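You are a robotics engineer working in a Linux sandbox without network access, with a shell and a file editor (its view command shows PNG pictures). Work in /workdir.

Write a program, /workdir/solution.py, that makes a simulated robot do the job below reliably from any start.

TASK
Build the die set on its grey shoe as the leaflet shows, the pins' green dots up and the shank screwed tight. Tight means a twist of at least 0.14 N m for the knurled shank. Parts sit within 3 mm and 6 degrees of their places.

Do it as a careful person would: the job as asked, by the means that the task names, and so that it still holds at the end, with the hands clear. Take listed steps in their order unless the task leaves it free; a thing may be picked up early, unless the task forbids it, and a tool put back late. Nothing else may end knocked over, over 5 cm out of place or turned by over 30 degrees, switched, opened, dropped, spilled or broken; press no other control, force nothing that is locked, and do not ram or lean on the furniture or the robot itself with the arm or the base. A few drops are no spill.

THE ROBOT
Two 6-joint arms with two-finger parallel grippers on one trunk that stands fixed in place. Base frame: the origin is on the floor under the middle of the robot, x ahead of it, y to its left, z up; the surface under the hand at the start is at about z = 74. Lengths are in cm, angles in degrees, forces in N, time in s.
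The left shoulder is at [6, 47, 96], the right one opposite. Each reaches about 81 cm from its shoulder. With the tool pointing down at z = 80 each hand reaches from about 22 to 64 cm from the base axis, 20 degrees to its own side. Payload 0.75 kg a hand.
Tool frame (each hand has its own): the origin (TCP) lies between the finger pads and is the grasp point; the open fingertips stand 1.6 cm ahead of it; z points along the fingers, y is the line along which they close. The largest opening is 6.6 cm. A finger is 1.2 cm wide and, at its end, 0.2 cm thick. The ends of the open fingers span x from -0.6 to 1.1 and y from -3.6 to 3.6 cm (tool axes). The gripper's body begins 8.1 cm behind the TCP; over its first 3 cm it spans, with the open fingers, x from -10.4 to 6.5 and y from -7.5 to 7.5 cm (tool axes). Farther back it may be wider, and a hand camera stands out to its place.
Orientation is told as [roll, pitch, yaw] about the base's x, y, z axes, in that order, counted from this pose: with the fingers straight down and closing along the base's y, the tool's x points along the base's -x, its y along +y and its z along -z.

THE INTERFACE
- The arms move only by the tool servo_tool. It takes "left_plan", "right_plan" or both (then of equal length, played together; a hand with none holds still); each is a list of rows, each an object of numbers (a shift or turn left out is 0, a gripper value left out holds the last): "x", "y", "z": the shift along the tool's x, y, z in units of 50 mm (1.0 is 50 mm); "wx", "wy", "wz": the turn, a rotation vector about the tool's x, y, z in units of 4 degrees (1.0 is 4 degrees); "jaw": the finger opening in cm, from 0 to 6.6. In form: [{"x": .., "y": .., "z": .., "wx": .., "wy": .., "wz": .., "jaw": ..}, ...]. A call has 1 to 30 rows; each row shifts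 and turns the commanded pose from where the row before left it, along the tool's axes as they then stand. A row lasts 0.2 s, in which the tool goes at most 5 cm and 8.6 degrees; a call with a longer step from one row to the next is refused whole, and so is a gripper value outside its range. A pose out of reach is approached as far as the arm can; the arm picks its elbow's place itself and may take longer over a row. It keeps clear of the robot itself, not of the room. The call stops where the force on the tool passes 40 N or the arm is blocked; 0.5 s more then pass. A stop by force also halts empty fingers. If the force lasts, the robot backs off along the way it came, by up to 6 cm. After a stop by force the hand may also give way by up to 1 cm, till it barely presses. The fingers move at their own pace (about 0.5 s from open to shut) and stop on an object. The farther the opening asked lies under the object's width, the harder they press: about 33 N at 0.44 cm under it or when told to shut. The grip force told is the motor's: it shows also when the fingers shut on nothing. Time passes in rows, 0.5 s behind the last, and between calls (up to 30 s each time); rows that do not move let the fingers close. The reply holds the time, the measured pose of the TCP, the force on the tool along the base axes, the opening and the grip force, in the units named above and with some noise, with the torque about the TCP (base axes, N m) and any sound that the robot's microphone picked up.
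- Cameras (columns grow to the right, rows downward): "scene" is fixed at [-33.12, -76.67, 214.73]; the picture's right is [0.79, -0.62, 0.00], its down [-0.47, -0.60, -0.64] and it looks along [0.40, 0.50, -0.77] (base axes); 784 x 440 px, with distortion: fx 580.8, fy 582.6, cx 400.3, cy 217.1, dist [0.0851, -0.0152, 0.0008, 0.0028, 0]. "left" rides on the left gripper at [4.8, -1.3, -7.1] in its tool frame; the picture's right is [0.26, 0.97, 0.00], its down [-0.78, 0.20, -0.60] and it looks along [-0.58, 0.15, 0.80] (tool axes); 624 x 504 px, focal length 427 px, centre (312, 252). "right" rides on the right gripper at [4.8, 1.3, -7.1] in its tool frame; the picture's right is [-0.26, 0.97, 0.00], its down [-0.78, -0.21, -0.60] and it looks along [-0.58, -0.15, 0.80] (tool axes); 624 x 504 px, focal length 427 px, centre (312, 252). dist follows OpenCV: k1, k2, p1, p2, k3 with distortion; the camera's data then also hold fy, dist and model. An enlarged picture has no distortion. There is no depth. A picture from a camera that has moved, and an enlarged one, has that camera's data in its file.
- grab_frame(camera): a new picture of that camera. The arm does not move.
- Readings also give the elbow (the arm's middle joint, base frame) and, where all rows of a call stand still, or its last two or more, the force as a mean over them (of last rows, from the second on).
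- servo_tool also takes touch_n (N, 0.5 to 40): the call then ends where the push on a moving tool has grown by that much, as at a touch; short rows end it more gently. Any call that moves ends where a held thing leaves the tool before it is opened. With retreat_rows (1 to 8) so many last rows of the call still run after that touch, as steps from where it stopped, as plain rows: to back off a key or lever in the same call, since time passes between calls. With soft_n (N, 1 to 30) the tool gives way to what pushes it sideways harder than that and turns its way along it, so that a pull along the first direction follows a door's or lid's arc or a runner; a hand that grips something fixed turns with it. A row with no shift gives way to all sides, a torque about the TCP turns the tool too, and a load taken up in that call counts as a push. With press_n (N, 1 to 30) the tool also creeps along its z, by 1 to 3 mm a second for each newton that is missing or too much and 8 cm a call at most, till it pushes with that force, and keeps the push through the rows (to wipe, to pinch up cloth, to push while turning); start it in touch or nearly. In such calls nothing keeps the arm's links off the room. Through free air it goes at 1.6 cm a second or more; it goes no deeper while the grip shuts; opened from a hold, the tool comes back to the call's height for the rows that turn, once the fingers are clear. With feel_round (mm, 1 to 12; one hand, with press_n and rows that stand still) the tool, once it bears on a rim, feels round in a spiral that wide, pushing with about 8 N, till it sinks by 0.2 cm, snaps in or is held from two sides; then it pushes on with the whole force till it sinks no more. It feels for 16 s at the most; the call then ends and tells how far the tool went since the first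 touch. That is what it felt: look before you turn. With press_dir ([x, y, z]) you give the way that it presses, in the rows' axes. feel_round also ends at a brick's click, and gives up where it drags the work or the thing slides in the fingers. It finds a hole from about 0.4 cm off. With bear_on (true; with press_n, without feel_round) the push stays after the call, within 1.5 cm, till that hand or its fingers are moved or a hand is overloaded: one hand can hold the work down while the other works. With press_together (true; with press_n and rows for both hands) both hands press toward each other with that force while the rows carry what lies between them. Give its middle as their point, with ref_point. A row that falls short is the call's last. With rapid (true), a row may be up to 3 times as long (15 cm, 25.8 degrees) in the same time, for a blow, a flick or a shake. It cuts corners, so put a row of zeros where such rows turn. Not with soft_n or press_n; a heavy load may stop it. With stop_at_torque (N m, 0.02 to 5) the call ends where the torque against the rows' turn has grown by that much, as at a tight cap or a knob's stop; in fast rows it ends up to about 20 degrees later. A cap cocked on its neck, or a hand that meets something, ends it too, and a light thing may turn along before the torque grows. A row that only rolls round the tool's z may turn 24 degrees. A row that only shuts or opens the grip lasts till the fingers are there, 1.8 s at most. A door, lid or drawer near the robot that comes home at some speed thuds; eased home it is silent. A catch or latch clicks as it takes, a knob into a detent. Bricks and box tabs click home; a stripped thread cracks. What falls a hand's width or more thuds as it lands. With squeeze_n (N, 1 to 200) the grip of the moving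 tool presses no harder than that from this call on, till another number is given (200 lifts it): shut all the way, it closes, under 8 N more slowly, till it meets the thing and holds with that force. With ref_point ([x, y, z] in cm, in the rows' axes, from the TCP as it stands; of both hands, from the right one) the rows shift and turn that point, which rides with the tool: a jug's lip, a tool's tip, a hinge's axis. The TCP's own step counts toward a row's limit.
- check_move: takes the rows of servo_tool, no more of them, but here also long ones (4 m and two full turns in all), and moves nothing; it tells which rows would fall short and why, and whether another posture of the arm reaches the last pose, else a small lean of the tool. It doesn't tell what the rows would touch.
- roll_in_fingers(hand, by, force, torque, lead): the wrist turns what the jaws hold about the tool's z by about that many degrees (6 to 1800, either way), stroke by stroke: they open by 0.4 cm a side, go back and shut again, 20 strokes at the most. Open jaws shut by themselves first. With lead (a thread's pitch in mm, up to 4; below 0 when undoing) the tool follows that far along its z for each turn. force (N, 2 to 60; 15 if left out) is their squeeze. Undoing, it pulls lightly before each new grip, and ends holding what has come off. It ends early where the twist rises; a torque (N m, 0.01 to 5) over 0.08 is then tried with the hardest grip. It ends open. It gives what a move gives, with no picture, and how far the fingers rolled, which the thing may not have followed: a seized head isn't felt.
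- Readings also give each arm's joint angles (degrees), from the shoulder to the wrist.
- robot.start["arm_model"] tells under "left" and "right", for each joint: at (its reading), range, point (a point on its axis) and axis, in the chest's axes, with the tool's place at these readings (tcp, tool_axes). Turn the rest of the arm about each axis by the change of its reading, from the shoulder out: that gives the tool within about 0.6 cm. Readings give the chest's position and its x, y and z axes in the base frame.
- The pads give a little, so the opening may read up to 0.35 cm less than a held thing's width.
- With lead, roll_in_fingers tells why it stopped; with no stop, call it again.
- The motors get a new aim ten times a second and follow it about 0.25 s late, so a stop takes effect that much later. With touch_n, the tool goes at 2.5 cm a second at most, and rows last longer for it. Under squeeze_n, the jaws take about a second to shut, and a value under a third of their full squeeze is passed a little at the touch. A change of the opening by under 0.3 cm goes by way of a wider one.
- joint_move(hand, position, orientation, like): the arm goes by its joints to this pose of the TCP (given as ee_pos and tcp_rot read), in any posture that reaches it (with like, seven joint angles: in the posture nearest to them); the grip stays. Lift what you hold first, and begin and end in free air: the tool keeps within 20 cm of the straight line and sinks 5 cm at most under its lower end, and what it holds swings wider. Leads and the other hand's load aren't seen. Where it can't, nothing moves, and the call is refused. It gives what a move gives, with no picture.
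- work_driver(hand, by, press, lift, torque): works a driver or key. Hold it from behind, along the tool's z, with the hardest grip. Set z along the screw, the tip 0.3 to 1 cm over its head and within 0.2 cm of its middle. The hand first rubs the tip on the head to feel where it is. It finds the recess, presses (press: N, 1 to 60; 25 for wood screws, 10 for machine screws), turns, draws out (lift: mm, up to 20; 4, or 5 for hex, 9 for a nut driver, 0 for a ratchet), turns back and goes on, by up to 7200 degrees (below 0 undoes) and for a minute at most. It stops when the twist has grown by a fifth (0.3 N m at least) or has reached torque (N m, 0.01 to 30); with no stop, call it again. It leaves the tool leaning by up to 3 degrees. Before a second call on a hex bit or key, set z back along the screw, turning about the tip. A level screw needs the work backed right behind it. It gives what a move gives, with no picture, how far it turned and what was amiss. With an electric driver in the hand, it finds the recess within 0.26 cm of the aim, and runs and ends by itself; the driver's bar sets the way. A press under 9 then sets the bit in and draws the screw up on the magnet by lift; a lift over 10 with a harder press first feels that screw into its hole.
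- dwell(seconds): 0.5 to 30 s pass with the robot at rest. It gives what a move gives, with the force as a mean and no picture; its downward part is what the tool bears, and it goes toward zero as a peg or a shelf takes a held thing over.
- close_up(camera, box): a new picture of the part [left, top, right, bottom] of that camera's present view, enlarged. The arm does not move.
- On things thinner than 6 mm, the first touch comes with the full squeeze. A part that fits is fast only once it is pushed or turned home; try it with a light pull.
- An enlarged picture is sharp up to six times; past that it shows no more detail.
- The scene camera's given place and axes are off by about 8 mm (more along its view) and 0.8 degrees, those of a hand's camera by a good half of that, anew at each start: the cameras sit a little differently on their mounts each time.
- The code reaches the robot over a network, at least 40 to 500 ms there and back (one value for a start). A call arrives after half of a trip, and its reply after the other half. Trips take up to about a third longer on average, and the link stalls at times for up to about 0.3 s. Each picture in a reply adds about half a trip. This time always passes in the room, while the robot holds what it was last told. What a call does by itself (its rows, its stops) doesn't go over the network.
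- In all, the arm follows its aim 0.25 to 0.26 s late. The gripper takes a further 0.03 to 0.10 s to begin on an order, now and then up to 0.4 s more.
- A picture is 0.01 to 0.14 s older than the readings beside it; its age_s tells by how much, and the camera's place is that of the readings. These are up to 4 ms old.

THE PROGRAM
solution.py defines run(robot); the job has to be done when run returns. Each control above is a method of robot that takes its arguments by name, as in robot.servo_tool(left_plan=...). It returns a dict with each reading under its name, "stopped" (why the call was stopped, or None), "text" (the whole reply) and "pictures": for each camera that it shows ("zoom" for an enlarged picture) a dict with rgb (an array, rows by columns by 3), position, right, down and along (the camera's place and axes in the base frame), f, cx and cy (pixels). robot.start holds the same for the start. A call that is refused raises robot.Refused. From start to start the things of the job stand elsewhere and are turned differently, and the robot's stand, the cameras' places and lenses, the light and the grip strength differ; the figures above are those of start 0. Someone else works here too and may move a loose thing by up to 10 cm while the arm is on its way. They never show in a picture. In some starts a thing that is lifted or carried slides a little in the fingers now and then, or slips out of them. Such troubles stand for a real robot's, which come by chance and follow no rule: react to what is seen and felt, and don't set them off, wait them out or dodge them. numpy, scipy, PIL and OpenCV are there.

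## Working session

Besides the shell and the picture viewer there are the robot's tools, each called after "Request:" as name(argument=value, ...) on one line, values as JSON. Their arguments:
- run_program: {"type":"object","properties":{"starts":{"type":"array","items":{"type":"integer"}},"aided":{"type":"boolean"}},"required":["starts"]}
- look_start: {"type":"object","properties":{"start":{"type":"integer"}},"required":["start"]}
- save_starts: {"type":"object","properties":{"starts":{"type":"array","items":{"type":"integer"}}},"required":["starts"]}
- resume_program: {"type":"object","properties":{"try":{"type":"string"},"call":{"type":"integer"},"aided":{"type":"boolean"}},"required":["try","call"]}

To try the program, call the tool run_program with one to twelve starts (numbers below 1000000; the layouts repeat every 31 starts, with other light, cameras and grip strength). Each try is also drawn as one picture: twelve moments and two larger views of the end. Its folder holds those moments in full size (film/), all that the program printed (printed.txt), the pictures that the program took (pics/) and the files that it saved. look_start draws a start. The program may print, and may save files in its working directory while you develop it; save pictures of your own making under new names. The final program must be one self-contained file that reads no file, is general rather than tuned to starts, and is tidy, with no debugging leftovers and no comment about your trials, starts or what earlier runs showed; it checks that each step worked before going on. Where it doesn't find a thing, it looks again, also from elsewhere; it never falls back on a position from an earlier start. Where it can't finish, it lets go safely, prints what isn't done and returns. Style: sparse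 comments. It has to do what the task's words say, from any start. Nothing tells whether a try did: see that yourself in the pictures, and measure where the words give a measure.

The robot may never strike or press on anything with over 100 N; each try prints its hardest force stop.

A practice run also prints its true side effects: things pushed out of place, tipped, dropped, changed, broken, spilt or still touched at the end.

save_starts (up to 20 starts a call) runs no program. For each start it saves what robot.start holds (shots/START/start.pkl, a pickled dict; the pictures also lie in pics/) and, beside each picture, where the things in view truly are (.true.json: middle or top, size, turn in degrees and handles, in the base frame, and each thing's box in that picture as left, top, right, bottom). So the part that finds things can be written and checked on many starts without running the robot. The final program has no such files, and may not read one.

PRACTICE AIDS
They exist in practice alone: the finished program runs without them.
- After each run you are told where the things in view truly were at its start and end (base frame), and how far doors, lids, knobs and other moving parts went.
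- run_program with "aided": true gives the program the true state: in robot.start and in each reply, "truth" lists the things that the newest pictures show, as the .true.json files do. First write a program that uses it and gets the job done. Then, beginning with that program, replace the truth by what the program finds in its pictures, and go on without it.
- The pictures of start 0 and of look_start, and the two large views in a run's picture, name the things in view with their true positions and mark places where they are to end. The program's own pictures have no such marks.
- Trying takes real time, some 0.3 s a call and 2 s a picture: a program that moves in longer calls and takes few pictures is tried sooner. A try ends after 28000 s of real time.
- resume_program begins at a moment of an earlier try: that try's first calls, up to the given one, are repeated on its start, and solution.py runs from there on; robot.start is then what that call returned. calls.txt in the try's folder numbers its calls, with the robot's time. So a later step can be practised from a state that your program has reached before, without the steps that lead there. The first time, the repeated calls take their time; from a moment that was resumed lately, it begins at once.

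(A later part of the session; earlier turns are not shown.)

View /workdir/v/punch.png

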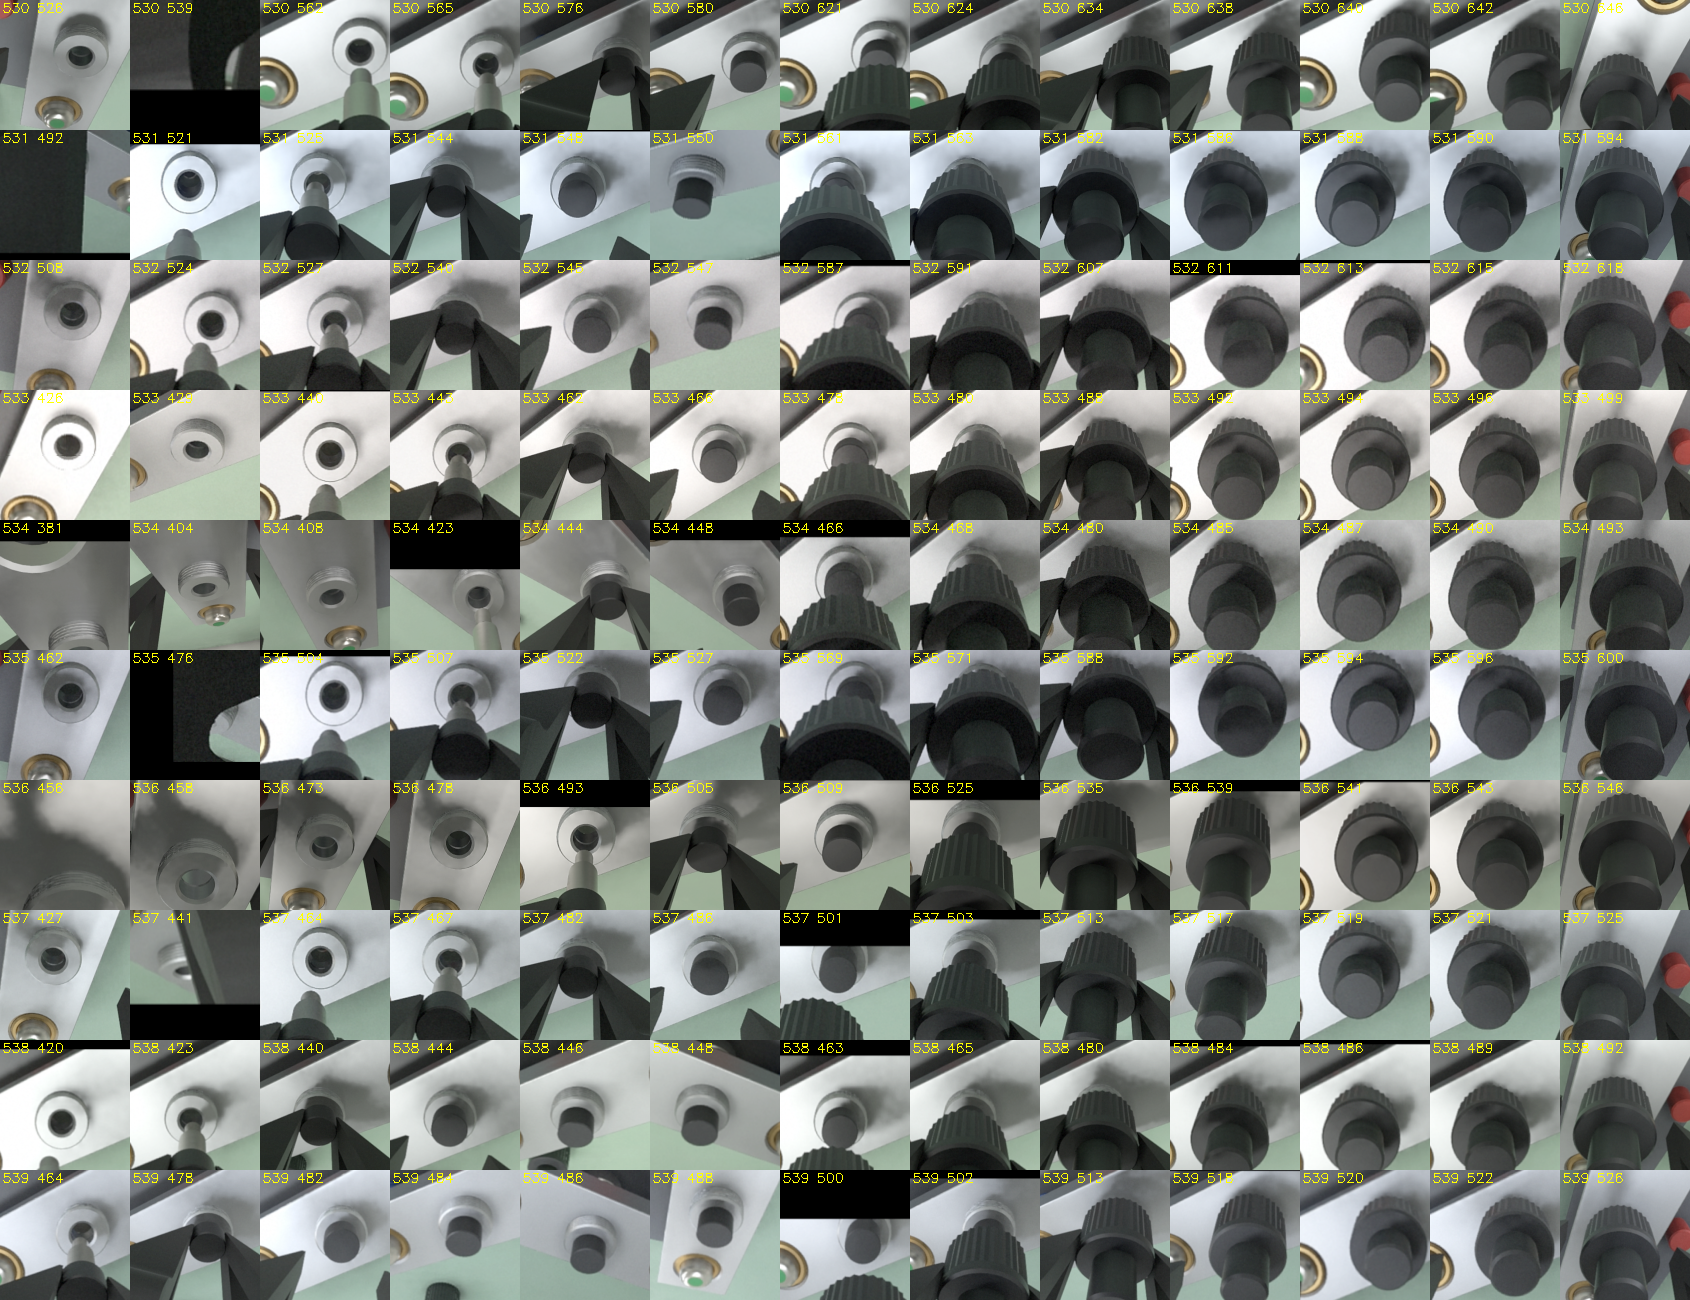

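Request:
run_program(starts=[620,621,622,633,634,635,636,647,648,649,650])

```text
start 620: the program ran to its end; ended at 431 s after 225 calls; force stops 0; side effects: none; picture: runs/045_start620/film.png
truly, at the start (base frame, cm): passed pin middle [48.0, 40.1, 77.6], turned -26.0 degrees; die spring middle [39.1, 39.3, 75.1], turned -96.0 degrees; guide bush middle [28.8, 22.7, 75.0], turned 90.0 degrees; passed pin middle [52.4, 32.4, 77.6], turned 169.0 degrees; die spring middle [31.1, 14.5, 75.1], turned -161.0 degrees; guide bush middle [50.2, 26.3, 75.0], turned 126.0 degrees; die button middle [30.0, -8.9, 78.1], turned -88.0 degrees; stop post middle [30.4, -20.9, 78.6], turned -88.0 degrees; top plate middle [47.1, -17.5, 75.1], turned -136.0 degrees; round punch middle [51.2, -6.5, 76.4], turned -133.0 degrees; knurled shank middle [34.1, -30.7, 76.4], turned 62.0 degrees; die shoe middle [45.1, 10.5, 75.2], turned -90.0 degrees; punch holder middle [30.2, -14.9, 76.0], turned -88.0 degrees
truly, at the end (base frame, cm): passed pin middle [48.2, 43.2, 75.1], turned -3.0 degrees; die spring middle [39.1, 39.3, 75.1], turned -96.0 degrees; guide bush middle [28.8, 22.7, 75.0], turned 90.0 degrees; passed pin middle [46.8, 4.9, 78.1], turned 139.0 degrees; die spring middle [31.1, 14.5, 75.1], turned -161.0 degrees; guide bush middle [50.2, 26.3, 75.0], turned 126.0 degrees; die button middle [46.8, 10.5, 76.6], turned -57.0 degrees; stop post middle [42.0, 10.5, 77.1], turned -61.0 degrees; top plate middle [47.1, -17.5, 75.1], turned -136.0 degrees; round punch middle [51.2, -6.5, 76.4], turned -133.0 degrees; knurled shank middle [34.1, -30.7, 76.4], turned 62.0 degrees; spool carton middle [35.6, -50.5, 75.6], turned -87.0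 degrees; card box left inner wall middle [41.6, -62.6, 74.1], turned to 0.0 degrees (shut 90.0, open 0.0); card box left front ear middle [31.9, -70.0, 74.1], turned to 0.0 degrees (shut 90.0, open 0.0); card box left wall top middle [41.6, -66.0, 74.1], turned to 0.0 degrees (shut 90.0, open 0.0); card box left outer wall middle [41.6, -69.5, 74.1], turned to 0.0 degrees (shut 90.0, open 0.0)
truly, parts that move: card box left inner wall turns from 90 (shut) to 0 (open) degrees: 0 at the start, 0 to 0 on the way, 0 at the end; card box left front ear turns from 90 (shut) to 0 (open) degrees: 0 at the start, 0 to 0 on the way, 0 at the end; card box left wall top turns from 90 (shut) to 0 (open) degrees: 0 at the start, 0 to 0 on the way, 0 at the end; card box left outer wall turns from 90 (shut) to 0 (open) degrees: 0 at the start, 0 to 0 on the way, 0 at the end
Setback: the pin has slipped out of the hand.
Setback: the arm does not get there.
Setback: the arm does not get there.
Setback: the arm does not get there.
Setback: the arm does not get there.
Setback: the arm does not get there.
Setback: the arm does not get there.
Setback: the arm does not get there.
Setback: the arm does not get there.
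Setback: the arm does not get there.
Setback: the arm does not get there.
Setback: the arm does not get there.
Stopped, as the pin did not get to its place: the arm does not get there. Not done: pin, spring, spring, bush, bush, plate, punch, shank, tightening the shank.

start 621: the program ran to its end; ended at 995 s after 714 calls; force stops 2, the hardest at 40 N; side effects: none; picture: runs/045_start621/film.png
truly, at the start (base frame, cm): passed pin middle [38.3, 28.0, 77.6], turned 21.0 degrees; die spring middle [62.4, 0.7, 75.1], turned -138.0 degrees; guide bush middle [32.1, 32.1, 75.0], turned -114.0 degrees; passed pin middle [63.4, 20.8, 77.6], turned -78.0 degrees; guide bush middle [45.0, 26.2, 75.0], turned -61.0 degrees; die button middle [36.1, -6.0, 78.1], turned -90.0 degrees; stop post middle [36.1, -18.0, 78.6], turned -90.0 degrees; top plate middle [54.4, -11.6, 75.1], turned -144.0 degrees; round punch middle [42.5, -13.1, 76.4], turned -72.0 degrees; knurled shank middle [28.9, -9.7, 76.4], turned 124.0 degrees; punch holder middle [36.1, -12.0, 76.0], turned -90.0 degrees; die shoe middle [45.1, 10.5, 75.2], turned -90.0 degrees
truly, at the end (base frame, cm): passed pin middle [46.8, 16.1, 78.1], turned 12.0 degrees; guide bush middle [46.9, 16.1, 79.7], turned -114.0 degrees; passed pin middle [46.7, 4.9, 78.1], turned -99.0 degrees; guide bush middle [46.7, 5.0, 79.7], turned -100.0 degrees; stop post middle [42.0, 10.5, 77.1], turned -60.0 degrees; top plate middle [46.8, 10.6, 80.4], turned -91.0 degrees; knurled shank middle [46.8, 10.6, 83.2], turned 143.0 degrees; spool carton middle [35.6, -50.5, 75.6], turned -87.0 degrees; card box left inner wall middle [41.6, -62.6, 74.1], turned to 0.0 degrees (shut 90.0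, open 0.0); card box left front ear middle [31.9, -70.0, 74.1], turned to 0.0 degrees (shut 90.0, open 0.0); card box left wall top middle [41.6, -66.0, 74.1], turned to 0.0 degrees (shut 90.0, open 0.0); card box left outer wall middle [41.6, -69.5, 74.1], turned to 0.0 degrees (shut 90.0, open 0.0)
truly, parts that move: card box left inner wall turns from 90 (shut) to 0 (open) degrees: 0 at the start, 0 to 0 on the way, 0 at the end; card box left wall top turns from 90 (shut) to 0 (open) degrees: 0 at the start, 0 to 0 on the way, 0 at the end; card box left front ear turns from 90 (shut) to 0 (open) degrees: 0 at the start, 0 to 0 on the way, 0 at the end; card box left outer wall turns from 90 (shut) to 0 (open) degrees: 0 at the start, 0 to 0 on the way, 0 at the end
Setback: the hand does not get there with the pin.
Setback: the hand does not get there with the pin.
Setback: the bush is not where it was.
The die set is built, and its shank is tightened with 0.28 N m.

start 622: the program ran to its end; ended at 935 s after 584 calls; force stops 0; side effects: none; picture: runs/045_start622/film.png
truly, at the start (base frame, cm): passed pin middle [57.1, 9.7, 77.6], turned -83.0 degrees; die spring middle [42.2, -4.8, 75.1], turned -145.0 degrees; guide bush middle [52.2, 17.2, 75.0], turned 154.0 degrees; passed pin middle [22.3, 21.9, 77.6], turned -110.0 degrees; die spring middle [26.7, 30.7, 75.1], turned 177.0 degrees; guide bush middle [56.0, 26.0, 75.0], turned -26.0 degrees; die button middle [24.7, -3.8, 78.1], turned -71.0 degrees; stop post middle [28.6, -15.1, 78.6], turned -71.0 degrees; top plate middle [45.1, -19.6, 75.1], turned 93.0 degrees; round punch middle [23.4, 5.0, 76.4], turned -138.0 degrees; knurled shank middle [52.5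, -17.3, 76.4], turned -152.0 degrees; punch holder middle [26.7, -9.4, 76.0], turned -71.0 degrees; die shoe middle [40.1, 10.5, 75.2], turned -90.0 degrees; leaflet middle [72.8, 3.5, 87.3], turned -92.0 degrees
truly, at the end (base frame, cm): passed pin middle [41.8, 4.9, 78.1], turned -91.0 degrees; die spring middle [41.9, 4.8, 77.6], turned -146.0 degrees; guide bush middle [41.7, 4.9, 79.7], turned 134.0 degrees; passed pin middle [41.9, 16.1, 78.1], turned -121.0 degrees; die spring middle [41.8, 16.0, 77.6], turned 178.0 degrees; guide bush middle [41.9, 16.1, 79.7], turned -69.0 degrees; die button middle [41.8, 10.5, 76.6], turned -40.0 degrees; stop post middle [37.0, 10.5, 77.1], turned -50.0 degrees; top plate middle [41.8, 10.5, 80.4], turned 88.0 degrees; knurled shank middle [41.8, 10.5, 83.2], turned -177.0 degrees; spool carton middle [30.6, -50.5, 75.6], turned -87.0 degrees; card box left inner wall middle [36.6, -62.6, 74.1], turned to 0.0 degrees (shut 90.0, open 0.0); card box left wall top middle [36.6, -66.0, 74.1], turned to 0.0 degrees (shut 90.0, open 0.0); card box left front ear middle [26.9, -70.0, 74.1], turned to 0.0 degrees (shut 90.0, open 0.0); card box left outer wall middle [36.6, -69.5, 74.1], turned to 0.0 degrees (shut 90.0, open 0.0)
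truly, parts that move: card box left inner wall turns from 90 (shut) to 0 (open) degrees: 0 at the start, 0 to 0 on the way, 0 at the end; card box left wall top turns from 90 (shut) to 0 (open) degrees: 0 at the start, 0 to 0 on the way, 0 at the end; card box left front ear turns from 90 (shut) to 0 (open) degrees: 0 at the start, 0 to 0 on the way, 0 at the end; card box left outer wall turns from 90 (shut) to 0 (open) degrees: 0 at the start, 0 to 0 on the way, 0 at the end
Setback: the bush is not where it was.
The die set is built, and its shank is tightened with 0.24 N m.

start 633: the program ran to its end; ended at 754 s after 558 calls; force stops 0; side effects: none; picture: runs/045_start633/film.png
truly, at the start (base frame, cm): passed pin middle [49.2, -4.3, 77.6], turned -154.0 degrees; die spring middle [51.7, 1.4, 75.1], turned -9.0 degrees; guide bush middle [54.2, 18.7, 75.0], turned -91.0 degrees; passed pin middle [27.2, 24.6, 77.6], turned 15.0 degrees; die spring middle [36.8, 46.9, 75.1], turned 101.0 degrees; guide bush middle [30.1, 11.8, 75.0], turned -10.0 degrees; die button middle [31.2, -13.4, 78.1], turned -85.0 degrees; stop post middle [32.2, -25.4, 78.6], turned -85.0 degrees; top plate middle [60.8, -16.8, 75.1], turned 179.0 degrees; round punch middle [49.1, 14.8, 76.4], turned -99.0 degrees; knurled shank middle [22.5, 3.1, 76.4], turned 160.0 degrees; die shoe middle [40.1, 10.5, 75.2], turned -90.0 degrees; punch holder middle [31.7, -19.4, 76.0], turned -85.0 degrees; leaflet middle [72.1, 19.1, 87.3], turned -84.0 degrees
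truly, at the end (base frame, cm): passed pin middle [41.8, 4.9, 78.1], turned -144.0 degrees; die spring middle [41.8, 5.0, 77.6], turned -6.0 degrees; guide bush middle [41.7, 4.9, 79.7], turned -121.0 degrees; passed pin middle [41.8, 16.1, 78.1], turned 25.0 degrees; guide bush middle [41.9, 16.1, 79.7], turned 56.0 degrees; stop post middle [37.0, 10.5, 77.1], turned -64.0 degrees; top plate middle [41.8, 10.5, 80.4], turned -91.0 degrees; knurled shank middle [41.8, 10.5, 83.2], turned -129.0 degrees; spool carton middle [30.6, -50.5, 75.6], turned -87.0 degrees; card box left inner wall middle [36.6, -62.6, 74.1], turned to 0.0 degrees (shut 90.0, open 0.0); card box left wall top middle [36.6, -66.0, 74.1], turned to 0.0 degrees (shut 90.0, open 0.0); punch holder middle [31.7, -19.3, 76.0], turned -85.0 degrees; card box left front ear middle [26.9, -70.0, 74.1], turned to 0.0 degrees (shut 90.0, open 0.0); card box left outer wall middle [36.6, -69.5, 74.1], turned to 0.0 degrees (shut 90.0, open 0.0)
truly, parts that move: card box left inner wall turns from 90 (shut) to 0 (open) degrees: 0 at the start, 0 to 0 on the way, 0 at the end; card box left wall top turns from 90 (shut) to 0 (open) degrees: 0 at the start, 0 to 0 on the way, 0 at the end; card box left front ear turns from 90 (shut) to 0 (open) degrees: 0 at the start, 0 to 0 on the way, 0 at the end; card box left outer wall turns from 90 (shut) to 0 (open) degrees: 0 at the start, 0 to 0 on the way, 0 at the end
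Setback: the bush is not where it was.
The die set is built, and its shank is tightened with 0.22 N m.

start 634: the program ran to its end; ended at 861 s after 596 calls; force stops 1, the hardest at 40 N; side effects: none; picture: runs/045_start634/film.png
truly, at the start (base frame, cm): passed pin middle [31.8, 31.1, 77.6], turned -103.0 degrees; die spring middle [35.0, 1.6, 75.1], turned 53.0 degrees; guide bush middle [56.3, 26.5, 75.0], turned 59.0 degrees; passed pin middle [61.2, 9.0, 77.6], turned -145.0 degrees; die spring middle [41.1, 13.1, 75.1], turned -37.0 degrees; guide bush middle [42.9, 25.5, 75.0], turned 140.0 degrees; die button middle [35.4, -9.5, 78.1], turned -66.0 degrees; stop post middle [40.3, -20.4, 78.6], turned -66.0 degrees; top plate middle [55.1, -21.1, 75.1], turned -166.0 degrees; round punch middle [58.5, -13.4, 76.4], turned 97.0 degrees; knurled shank middle [51.2, -2.4, 76.4], turned 131.0 degrees; punch holder middle [37.8, -15.0, 76.0], turned -66.0 degrees; die shoe middle [50.1, 10.5, 75.2], turned -90.0 degrees
truly, at the end (base frame, cm): passed pin middle [51.9, 16.1, 78.1], turned -105.0 degrees; guide bush middle [51.7, 4.9, 79.7], turned 44.0 degrees; passed pin middle [51.7, 4.9, 78.1], turned -154.0 degrees; guide bush middle [51.9, 16.1, 79.7], turned 134.0 degrees; stop post middle [47.0, 10.5, 77.1], turned -22.0 degrees; top plate middle [51.8, 10.6, 80.4], turned -92.0 degrees; knurled shank middle [51.8, 10.6, 83.2], turned 146.0 degrees; spool carton middle [40.6, -50.5, 75.6], turned -87.0 degrees; card box left inner wall middle [46.6, -62.6, 74.1], turned to 0.0 degrees (shut 90.0, open 0.0); card box left front ear middle [36.9, -70.0, 74.1], turned to 0.0 degrees (shut 90.0, open 0.0);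 card box left wall top middle [46.6, -66.0, 74.1], turned to 0.0 degrees (shut 90.0, open 0.0)
truly, parts that move: card box left inner wall turns from 90 (shut) to 0 (open) degrees: 0 at the start, 0 to 0 on the way, 0 at the end; card box left wall top turns from 90 (shut) to 0 (open) degrees: 0 at the start, 0 to 0 on the way, 0 at the end; card box left front ear turns from 90 (shut) to 0 (open) degrees: 0 at the start, 0 to 0 on the way, 0 at the end
The die set is built, and its shank is tightened with 0.23 N m.

start 635: the program ran to its end; ended at 695 s after 477 calls; force stops 0; side effects: none; picture: runs/045_start635/film.png
truly, at the start (base frame, cm): passed pin middle [50.1, 1.4, 77.6], turned 84.0 degrees; die spring middle [49.8, 20.7, 75.1], turned 75.0 degrees; guide bush middle [24.8, 28.8, 75.0], turned -63.0 degrees; passed pin middle [38.2, 29.9, 77.6], turned -77.0 degrees; die spring middle [26.0, 22.4, 75.1], turned 97.0 degrees; guide bush middle [45.2, 40.6, 75.0], turned 109.0 degrees; die button middle [28.6, -1.7, 78.1], turned -87.0 degrees; stop post middle [29.1, -13.7, 78.6], turned -87.0 degrees; top plate middle [44.4, -18.0, 75.1], turned 88.0 degrees; round punch middle [29.2, 4.5, 76.4], turned 82.0 degrees; knurled shank middle [40.3, 1.3, 76.4], turned 21.0 degrees; punch holder middle [28.9, -7.7, 76.0], turned -87.0 degrees; die shoe middle [40.1, 15.5, 75.2], turned -90.0 degrees; leaflet middle [71.9, 19.9, 87.3], turned -99.0 degrees
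truly, at the end (base frame, cm): passed pin middle [41.7, 9.9, 78.1], turned 83.0 degrees; guide bush middle [41.9, 21.1, 79.7], turned -67.0 degrees; passed pin middle [41.9, 21.1, 78.1], turned -86.0 degrees; guide bush middle [41.7, 9.9, 79.7], turned 66.0 degrees; stop post middle [37.0, 15.5, 77.1], turned -69.0 degrees; top plate middle [41.8, 15.5, 80.4], turned 88.0 degrees; knurled shank middle [41.8, 15.5, 83.2], turned 44.0 degrees; spool carton middle [30.6, -45.5, 75.6], turned -87.0 degrees; card box left inner wall middle [36.6, -57.6, 74.1], turned to 0.0 degrees (shut 90.0, open 0.0); card box left wall top middle [36.6, -61.0, 74.1], turned to 0.0 degrees (shut 90.0, open 0.0); card box left front ear middle [26.9, -65.0, 74.1], turned to 0.0 degrees (shut 90.0, open 0.0); card box left outer wall middle [36.6, -64.5, 74.1], turned to 0.0 degrees (shut 90.0, open 0.0); card box left back ear middle [46.3, -65.0, 74.1], turned to 0.0 degrees (shut 90.0, open 0.0)
truly, parts that move: card box left inner wall turns from 90 (shut) to 0 (open) degrees: 0 at the start, 0 to 0 on the way, 0 at the end; card box left wall top turns from 90 (shut) to 0 (open) degrees: 0 at the start, 0 to 0 on the way, 0 at the end; card box left outer wall turns from 90 (shut) to 0 (open) degrees: 0 at the start, 0 to 0 on the way, 0 at the end; card box left back ear turns from 90 (shut) to 0 (open) degrees: 0 at the start, 0 to 0 on the way, 0 at the end; card box left front ear turns from 90 (shut) to 0 (open) degrees: 0 at the start, 0 to 0 on the way, 0 at the end
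The die set is built, and its shank is tightened with 0.28 N m.

start 636: the program ran to its end; ended at 701 s after 510 calls; force stops 0; side effects: none; picture: runs/045_start636/film.png
truly, at the start (base frame, cm): passed pin middle [58.9, 20.1, 77.6], turned 167.0 degrees; die spring middle [29.2, 12.1, 75.1], turned -21.0 degrees; guide bush middle [22.6, 21.8, 75.0], turned -163.0 degrees; passed pin middle [28.8, 22.6, 77.6], turned 164.0 degrees; die spring middle [44.3, 34.3, 75.1], turned 129.0 degrees; guide bush middle [54.9, 34.4, 75.0], turned 172.0 degrees; die button middle [29.8, 0.5, 78.1], turned -87.0 degrees; stop post middle [30.4, -11.5, 78.6], turned -87.0 degrees; top plate middle [51.4, 17.9, 75.1], turned -77.0 degrees; round punch middle [46.6, -0.8, 76.4], turned 1.0 degrees; knurled shank middle [41.2, -12.2, 76.4], turned -64.0 degrees; punch holder middle [30.1, -5.5, 76.0], turned -87.0 degrees; die shoe middle [40.1, 15.5, 75.2], turned -90.0 degrees; leaflet middle [73.6, 11.0, 87.3], turned -92.0 degrees
truly, at the end (base frame, cm): passed pin middle [41.7, 9.9, 78.1], turned 149.0 degrees; guide bush middle [41.9, 21.1, 79.7], turned 180.0 degrees; passed pin middle [41.9, 21.1, 78.1], turned 175.0 degrees; guide bush middle [41.7, 9.9, 79.7], turned 134.0 degrees; stop post middle [37.0, 15.5, 77.1], turned -70.0 degrees; top plate middle [41.8, 15.5, 80.4], turned -92.0 degrees; knurled shank middle [41.8, 15.5, 83.2], turned -22.0 degrees; spool carton middle [30.6, -45.5, 75.6], turned -87.0 degrees; card box left inner wall middle [36.6, -57.6, 74.1], turned to 0.0 degrees (shut 90.0, open 0.0); card box left wall top middle [36.6, -61.0, 74.1], turned to 0.0 degrees (shut 90.0, open 0.0); card box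 left front ear middle [26.9, -65.0, 74.1], turned to 0.0 degrees (shut 90.0, open 0.0); card box left outer wall middle [36.6, -64.5, 74.1], turned to 0.0 degrees (shut 90.0, open 0.0); card box left back ear middle [46.3, -65.0, 74.1], turned to 0.0 degrees (shut 90.0, open 0.0)
truly, parts that move: card box left back ear turns from 90 (shut) to 0 (open) degrees: 0 at the start, 0 to 0 on the way, 0 at the end; card box left inner wall turns from 90 (shut) to 0 (open) degrees: 0 at the start, 0 to 0 on the way, 0 at the end; card box left wall top turns from 90 (shut) to 0 (open) degrees: 0 at the start, 0 to 0 on the way, 0 at the end; card box left front ear turns from 90 (shut) to 0 (open) degrees: 0 at the start, 0 to 0 on the way, 0 at the end; card box left outer wall turns from 90 (shut) to 0 (open) degrees: 0 at the start, 0 to 0 on the way, 0 at the end
The die set is built, and its shank is tightened with 0.23 N m.

start 647: the program ran to its end; ended at 1067 s after 590 calls; force stops 0; side effects: none; picture: runs/045_start647/film.png
truly, at the start (base frame, cm): passed pin middle [36.3, 11.8, 77.6], turned 173.0 degrees; die spring middle [48.6, 27.0, 75.1], turned -167.0 degrees; guide bush middle [37.0, 34.4, 75.0], turned -139.0 degrees; passed pin middle [54.4, 25.6, 77.6], turned 122.0 degrees; die spring middle [30.9, 19.1, 75.1], turned 127.0 degrees; guide bush middle [43.9, 47.5, 75.0], turned -13.0 degrees; die button middle [38.1, -7.9, 78.1], turned -94.0 degrees; stop post middle [37.3, -19.9, 78.6], turned -94.0 degrees; top plate middle [56.6, -22.4, 75.1], turned -73.0 degrees; round punch middle [29.0, -2.4, 76.4], turned 1.0 degrees; knurled shank middle [38.9, -32.3, 76.4], turned -116.0 degrees; punch holder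 middle [37.7, -13.9, 76.0], turned -94.0 degrees; die shoe middle [45.1, 10.5, 75.2], turned -90.0 degrees; leaflet middle [69.3, 9.3, 87.3], turned -87.0 degrees; spool carton middle [35.6, -50.5, 75.6], turned -87.0 degrees
truly, at the end (base frame, cm): passed pin middle [46.9, 16.1, 78.1], turned -178.0 degrees; guide bush middle [46.9, 16.1, 79.7], turned -158.0 degrees; passed pin middle [46.7, 4.9, 78.1], turned 113.0 degrees; guide bush middle [46.7, 4.9, 79.7], turned -68.0 degrees; stop post middle [42.0, 10.5, 77.1], turned -48.0 degrees; top plate middle [46.8, 10.5, 80.4], turned -92.0 degrees; knurled shank middle [46.8, 10.5, 83.2], turned -69.0 degrees; spool carton middle [35.6, -50.5, 75.6], turned -87.0 degrees; card box left inner wall middle [41.6, -62.6, 74.1], turned to 0.0 degrees (shut 90.0, open 0.0); card box left front ear middle [31.9, -70.0, 74.1], turned to 0.0 degrees (shut 90.0, open 0.0); card box left wall top middle [41.6, -66.0, 74.1], turned to 0.0 degrees (shut 90.0, open 0.0); card box left outer wall middle [41.6, -69.5, 74.1], turned to 0.0 degrees (shut 90.0, open 0.0)
truly, parts that move: card box left inner wall turns from 90 (shut) to 0 (open) degrees: 0 at the start, 0 to 0 on the way, 0 at the end; card box left front ear turns from 90 (shut) to 0 (open) degrees: 0 at the start, 0 to 0 on the way, 0 at the end; card box left wall top turns from 90 (shut) to 0 (open) degrees: 0 at the start, 0 to 0 on the way, 0 at the end; card box left outer wall turns from 90 (shut) to 0 (open) degrees: 0 at the start, 0 to 0 on the way, 0 at the end
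The die set is built, and its shank is tightened with 0.24 N m.

start 648: the program ran to its end; ended at 935 s after 656 calls; force stops 0; side effects: none; picture: runs/045_start648/film.png
truly, at the start (base frame, cm): passed pin middle [65.1, 24.9, 77.6], turned 83.0 degrees; die spring middle [53.9, 25.4, 75.1], turned -26.0 degrees; guide bush middle [26.4, 10.5, 75.0], turned 79.0 degrees; passed pin middle [55.7, 11.2, 77.6], turned -154.0 degrees; die spring middle [43.1, 32.7, 75.1], turned 87.0 degrees; guide bush middle [44.1, 26.0, 75.0], turned -26.0 degrees; die button middle [34.9, -8.7, 78.1], turned -91.0 degrees; stop post middle [34.7, -20.7, 78.6], turned -91.0 degrees; top plate middle [56.1, -12.9, 75.1], turned -103.0 degrees; round punch middle [44.6, -0.6, 76.4], turned -7.0 degrees; knurled shank middle [55.9, 19.1, 76.4], turned 127.0 degrees; punch holder middle [34.8, -14.7, 76.0], turned -91.0 degrees; die shoe middle [45.1, 10.5, 75.2], turned -90.0 degrees
truly, at the end (base frame, cm): passed pin middle [46.9, 16.1, 78.1], turned 30.0 degrees; guide bush middle [46.9, 16.1, 79.7], turned 95.0 degrees; passed pin middle [46.7, 4.9, 78.1], turned -164.0 degrees; guide bush middle [46.7, 4.9, 79.7], turned -46.0 degrees; stop post middle [42.0, 10.5, 77.1], turned -59.0 degrees; top plate middle [46.8, 10.5, 80.4], turned -92.0 degrees; knurled shank middle [46.8, 10.5, 83.2], turned 102.0 degrees; spool carton middle [35.6, -50.5, 75.6], turned -87.0 degrees; card box left inner wall middle [41.6, -62.6, 74.1], turned to 0.0 degrees (shut 90.0, open 0.0); card box left front ear middle [31.9, -70.0, 74.1], turned to 0.0 degrees (shut 90.0, open 0.0); card box left wall top middle [41.6, -66.0, 74.1], turned to 0.0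 degrees (shut 90.0, open 0.0); card box left outer wall middle [41.6, -69.5, 74.1], turned to 0.0 degrees (shut 90.0, open 0.0)
truly, parts that move: card box left inner wall turns from 90 (shut) to 0 (open) degrees: 0 at the start, 0 to 0 on the way, 0 at the end; card box left wall top turns from 90 (shut) to 0 (open) degrees: 0 at the start, 0 to 0 on the way, 0 at the end; card box left outer wall turns from 90 (shut) to 0 (open) degrees: 0 at the start, 0 to 0 on the way, 0 at the end; card box left front ear turns from 90 (shut) to 0 (open) degrees: 0 at the start, 0 to 0 on the way, 0 at the end
Setback: the pin has slipped out of the hand.
Setback: the pin has slipped out of the hand.
The die set is built, and its shank is tightened with 0.25 N m.

start 649: the program ran to its end; ended at 798 s after 531 calls; force stops 0; side effects: none; picture: runs/045_start649/film.png
truly, at the start (base frame, cm): passed pin middle [30.9, 38.2, 77.6], turned -75.0 degrees; die spring middle [52.5, 8.0, 75.1], turned -58.0 degrees; guide bush middle [53.2, 19.9, 75.0], turned 131.0 degrees; passed pin middle [46.0, 35.8, 77.6], turned -145.0 degrees; die spring middle [45.7, 43.2, 75.1], turned 8.0 degrees; guide bush middle [47.6, 28.7, 75.0], turned 112.0 degrees; die button middle [24.8, 0.8, 78.1], turned -84.0 degrees; stop post middle [26.0, -11.1, 78.6], turned -84.0 degrees; top plate middle [47.9, -4.2, 75.1], turned 96.0 degrees; round punch middle [39.0, 3.6, 76.4], turned 53.0 degrees; knurled shank middle [54.2, -20.0, 76.4], turned -165.0 degrees; punch holder middle [25.4, -5.1, 76.0], turned -84.0 degrees; die shoe middle [40.1, 15.5, 75.2], turned -90.0 degrees; leaflet middle [75.6, 11.4, 87.3], turned -91.0 degrees
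truly, at the end (base frame, cm): passed pin middle [41.9, 21.1, 78.1], turned -95.0 degrees; die spring middle [41.8, 10.0, 77.6], turned -68.0 degrees; guide bush middle [41.7, 9.9, 79.7], turned 116.0 degrees; passed pin middle [41.8, 9.9, 78.1], turned -176.0 degrees; die spring middle [41.9, 21.1, 77.6], turned -25.0 degrees; guide bush middle [41.9, 21.1, 79.7], turned 89.0 degrees; die button middle [41.8, 15.5, 76.6], turned -59.0 degrees; stop post middle [37.0, 15.5, 77.1], turned -61.0 degrees; top plate middle [41.8, 15.5, 80.4], turned 89.0 degrees; knurled shank middle [41.8, 15.5, 83.2], turned -112.0 degrees; spool carton middle [30.6, -45.5, 75.6], turned -87.0 degrees; card box left inner wall middle [36.6, -57.6, 74.1], turned to 0.0 degrees (shut 90.0, open 0.0); card box left wall top middle [36.6, -61.0, 74.1], turned to 0.0 degrees (shut 90.0, open 0.0); card box left front ear middle [26.9, -65.0, 74.1], turned to 0.0 degrees (shut 90.0, open 0.0); card box left outer wall middle [36.6, -64.5, 74.1], turned to 0.0 degrees (shut 90.0, open 0.0); card box left back ear middle [46.3, -65.0, 74.1], turned to 0.0 degrees (shut 90.0, open 0.0)
truly, parts that move: card box left inner wall turns from 90 (shut) to 0 (open) degrees: 0 at the start, 0 to 0 on the way, 0 at the end; card box left wall top turns from 90 (shut) to 0 (open) degrees: 0 at the start, 0 to 0 on the way, 0 at the end; card box left outer wall turns from 90 (shut) to 0 (open) degrees: 0 at the start, 0 to 0 on the way, 0 at the end; card box left back ear turns from 90 (shut) to 0 (open) degrees: 0 at the start, 0 to 0 on the way, 0 at the end; card box left front ear turns from 90 (shut) to 0 (open) degrees: 0 at the start, 0 to 0 on the way, 0 at the end
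Setback: the bush has slipped out of the hand.
The die set is built, and its shank is tightened with 0.25 N m.

start 650: the program ran to its end; ended at 780 s after 540 calls; force stops 0; side effects: none; picture: runs/045_start650/film.png
truly, at the start (base frame, cm): passed pin middle [22.7, 9.8, 77.6], turned -2.0 degrees; die spring middle [23.8, 22.7, 75.1], turned -169.0 degrees; passed pin middle [30.8, 42.4, 77.6], turned 137.0 degrees; die spring middle [31.9, 28.2, 75.1], turned -140.0 degrees; guide bush middle [30.3, 18.5, 75.0], turned 145.0 degrees; die button middle [44.6, -4.4, 78.1], turned -110.0 degrees; stop post middle [40.5, -15.6, 78.6], turned -110.0 degrees; top plate middle [53.0, 30.1, 75.1], turned 94.0 degrees; round punch middle [39.3, -25.0, 76.4], turned -2.0 degrees; knurled shank middle [53.5, 7.8, 76.4], turned 10.0 degrees; punch holder middle [42.6, -10.0, 76.0], turned -110.0 degrees; die shoe middle [40.1, 15.5, 75.2], turned -90.0 degrees; leaflet middle [69.8, 28.4, 87.3], turned -96.0 degrees
truly, at the end (base frame, cm): passed pin middle [41.7, 9.9, 78.1], turned -12.0 degrees; die spring middle [41.8, 21.1, 77.6], turned -158.0 degrees; guide bush middle [41.9, 21.1, 79.7], turned 76.0 degrees; passed pin middle [41.9, 21.1, 78.1], turned 106.0 degrees; die spring middle [41.8, 9.9, 77.6], turned -153.0 degrees; guide bush middle [41.7, 9.9, 79.7], turned 145.0 degrees; die button middle [41.8, 15.5, 76.6], turned -100.0 degrees; stop post middle [37.0, 15.5, 77.1], turned -80.0 degrees; top plate middle [41.8, 15.5, 80.4], turned 89.0 degrees; knurled shank middle [41.8, 15.5, 83.2], turned 11.0 degrees; spool carton middle [30.6, -45.5, 75.6], turned -87.0 degrees; card box left inner wall middle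 [36.6, -57.6, 74.1], turned to 0.0 degrees (shut 90.0, open 0.0); card box left wall top middle [36.6, -61.0, 74.1], turned to 0.0 degrees (shut 90.0, open 0.0); card box left front ear middle [26.9, -65.0, 74.1], turned to 0.0 degrees (shut 90.0, open 0.0); card box left outer wall middle [36.6, -64.5, 74.1], turned to 0.0 degrees (shut 90.0, open 0.0)
truly, parts that move: card box left inner wall turns from 90 (shut) to 0 (open) degrees: 0 at the start, 0 to 0 on the way, 0 at the end; card box left wall top turns from 90 (shut) to 0 (open) degrees: 0 at the start, 0 to 0 on the way, 0 at the end; card box left front ear turns from 90 (shut) to 0 (open) degrees: 0 at the start, 0 to 0 on the way, 0 at the end; card box left outer wall turns from 90 (shut) to 0 (open) degrees: 0 at the start, 0 to 0 on the way, 0 at the end
The die set is built, and its shank is tightened with 0.23 N m.
```

```bash
cd /workdir; tail -50 runs/045_start620/calls.txt; ls src dev
```

```text
176 275.1 s grab_frame
177 283.3 s servo_tool
178 283.6 s grab_frame
179 289.1 s servo_tool
180 289.3 s grab_frame
181 297.0 s servo_tool
182 298.9 s servo_tool
183 301.6 s servo_tool
184 304.4 s servo_tool
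185 308.0 s servo_tool
186 310.4 s servo_tool
187 313.8 s servo_tool
188 317.2 s servo_tool
189 320.7 s servo_tool
190 323.0 s servo_tool
191 325.1 s servo_tool
192 328.4 s servo_tool
193 331.2 s servo_tool
194 333.7 s servo_tool
195 337.1 s servo_tool
196 339.2 s servo_tool
197 342.4 s servo_tool
198 345.0 s servo_tool
199 348.4 s servo_tool
200 351.7 s servo_tool
201 355.3 s servo_tool
202 357.8 s servo_tool
203 361.2 s servo_tool
204 364.5 s servo_tool
205 367.9 s servo_tool
206 370.4 s servo_tool
207 373.6 s servo_tool
208 376.9 s servo_tool
209 380.8 s servo_tool
210 383.4 s servo_tool
211 386.7 s servo_tool
212 388.9 s servo_tool
213 392.3 s servo_tool
214 394.8 s servo_tool
215 398.1 s servo_tool
216 400.2 s servo_tool
217 403.9 s servo_tool
218 406.5 s servo_tool
219 409.9 s servo_tool
220 413.1 s servo_tool
221 416.9 s servo_tool
222 419.2 s servo_tool
223 422.4 s servo_tool
224 425.6 s servo_tool
225 431.0 s servo_tool
dev:
band.py
bench.py
bodyfit.py
build.py
d
ed.py
endcheck.py
errm.py
exq.py
f
fing.py
fits.py
fr.py
fr2.py
fr3.py
fr4.py
harness.py
held.py
inq
inq.out
inq0.pkl
inq0_040.pkl
inq1.pkl
inq1_040.pkl
jl.py
k0.py
lib.py
meet.py
mkseq.py
mnt.py
mont.py
oc.py
ov.py
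over.py
pics.py
plan_all.py
plan_drop.py
posefit.py
poses.pkl
r_inq.py
r_inq2.py
rd.py
reach.py
replay8.py
resume.txt
s
seq424.pkl
seqs.pkl
shapefit.py
shots.py
slides.py
standfit.py
standfit2.py
sv.py
t1.py
t2.py
t3.py
t_201.py
t_424.py
t_disc.py
t_ex.py
t_far.py
t_far2.py
t_front.py
t_gl.py
t_held.py
t_held2.py
t_ident.py
t_inq.py
t_ph.py
t_slide.py
told.py
tx.py
x_201.py
x_drop.py
x_probe.py
x_restore.py
x_resume.py
x_screw.py
x_screw2.py
x_stand.py
x_step.py
x_survey.py
x_try.py
yaws.py

src:
a_geometry.py
b_shapes.py
c_view.py
d_arm.py
e_map.py
f_plan.py
g_job.py
```

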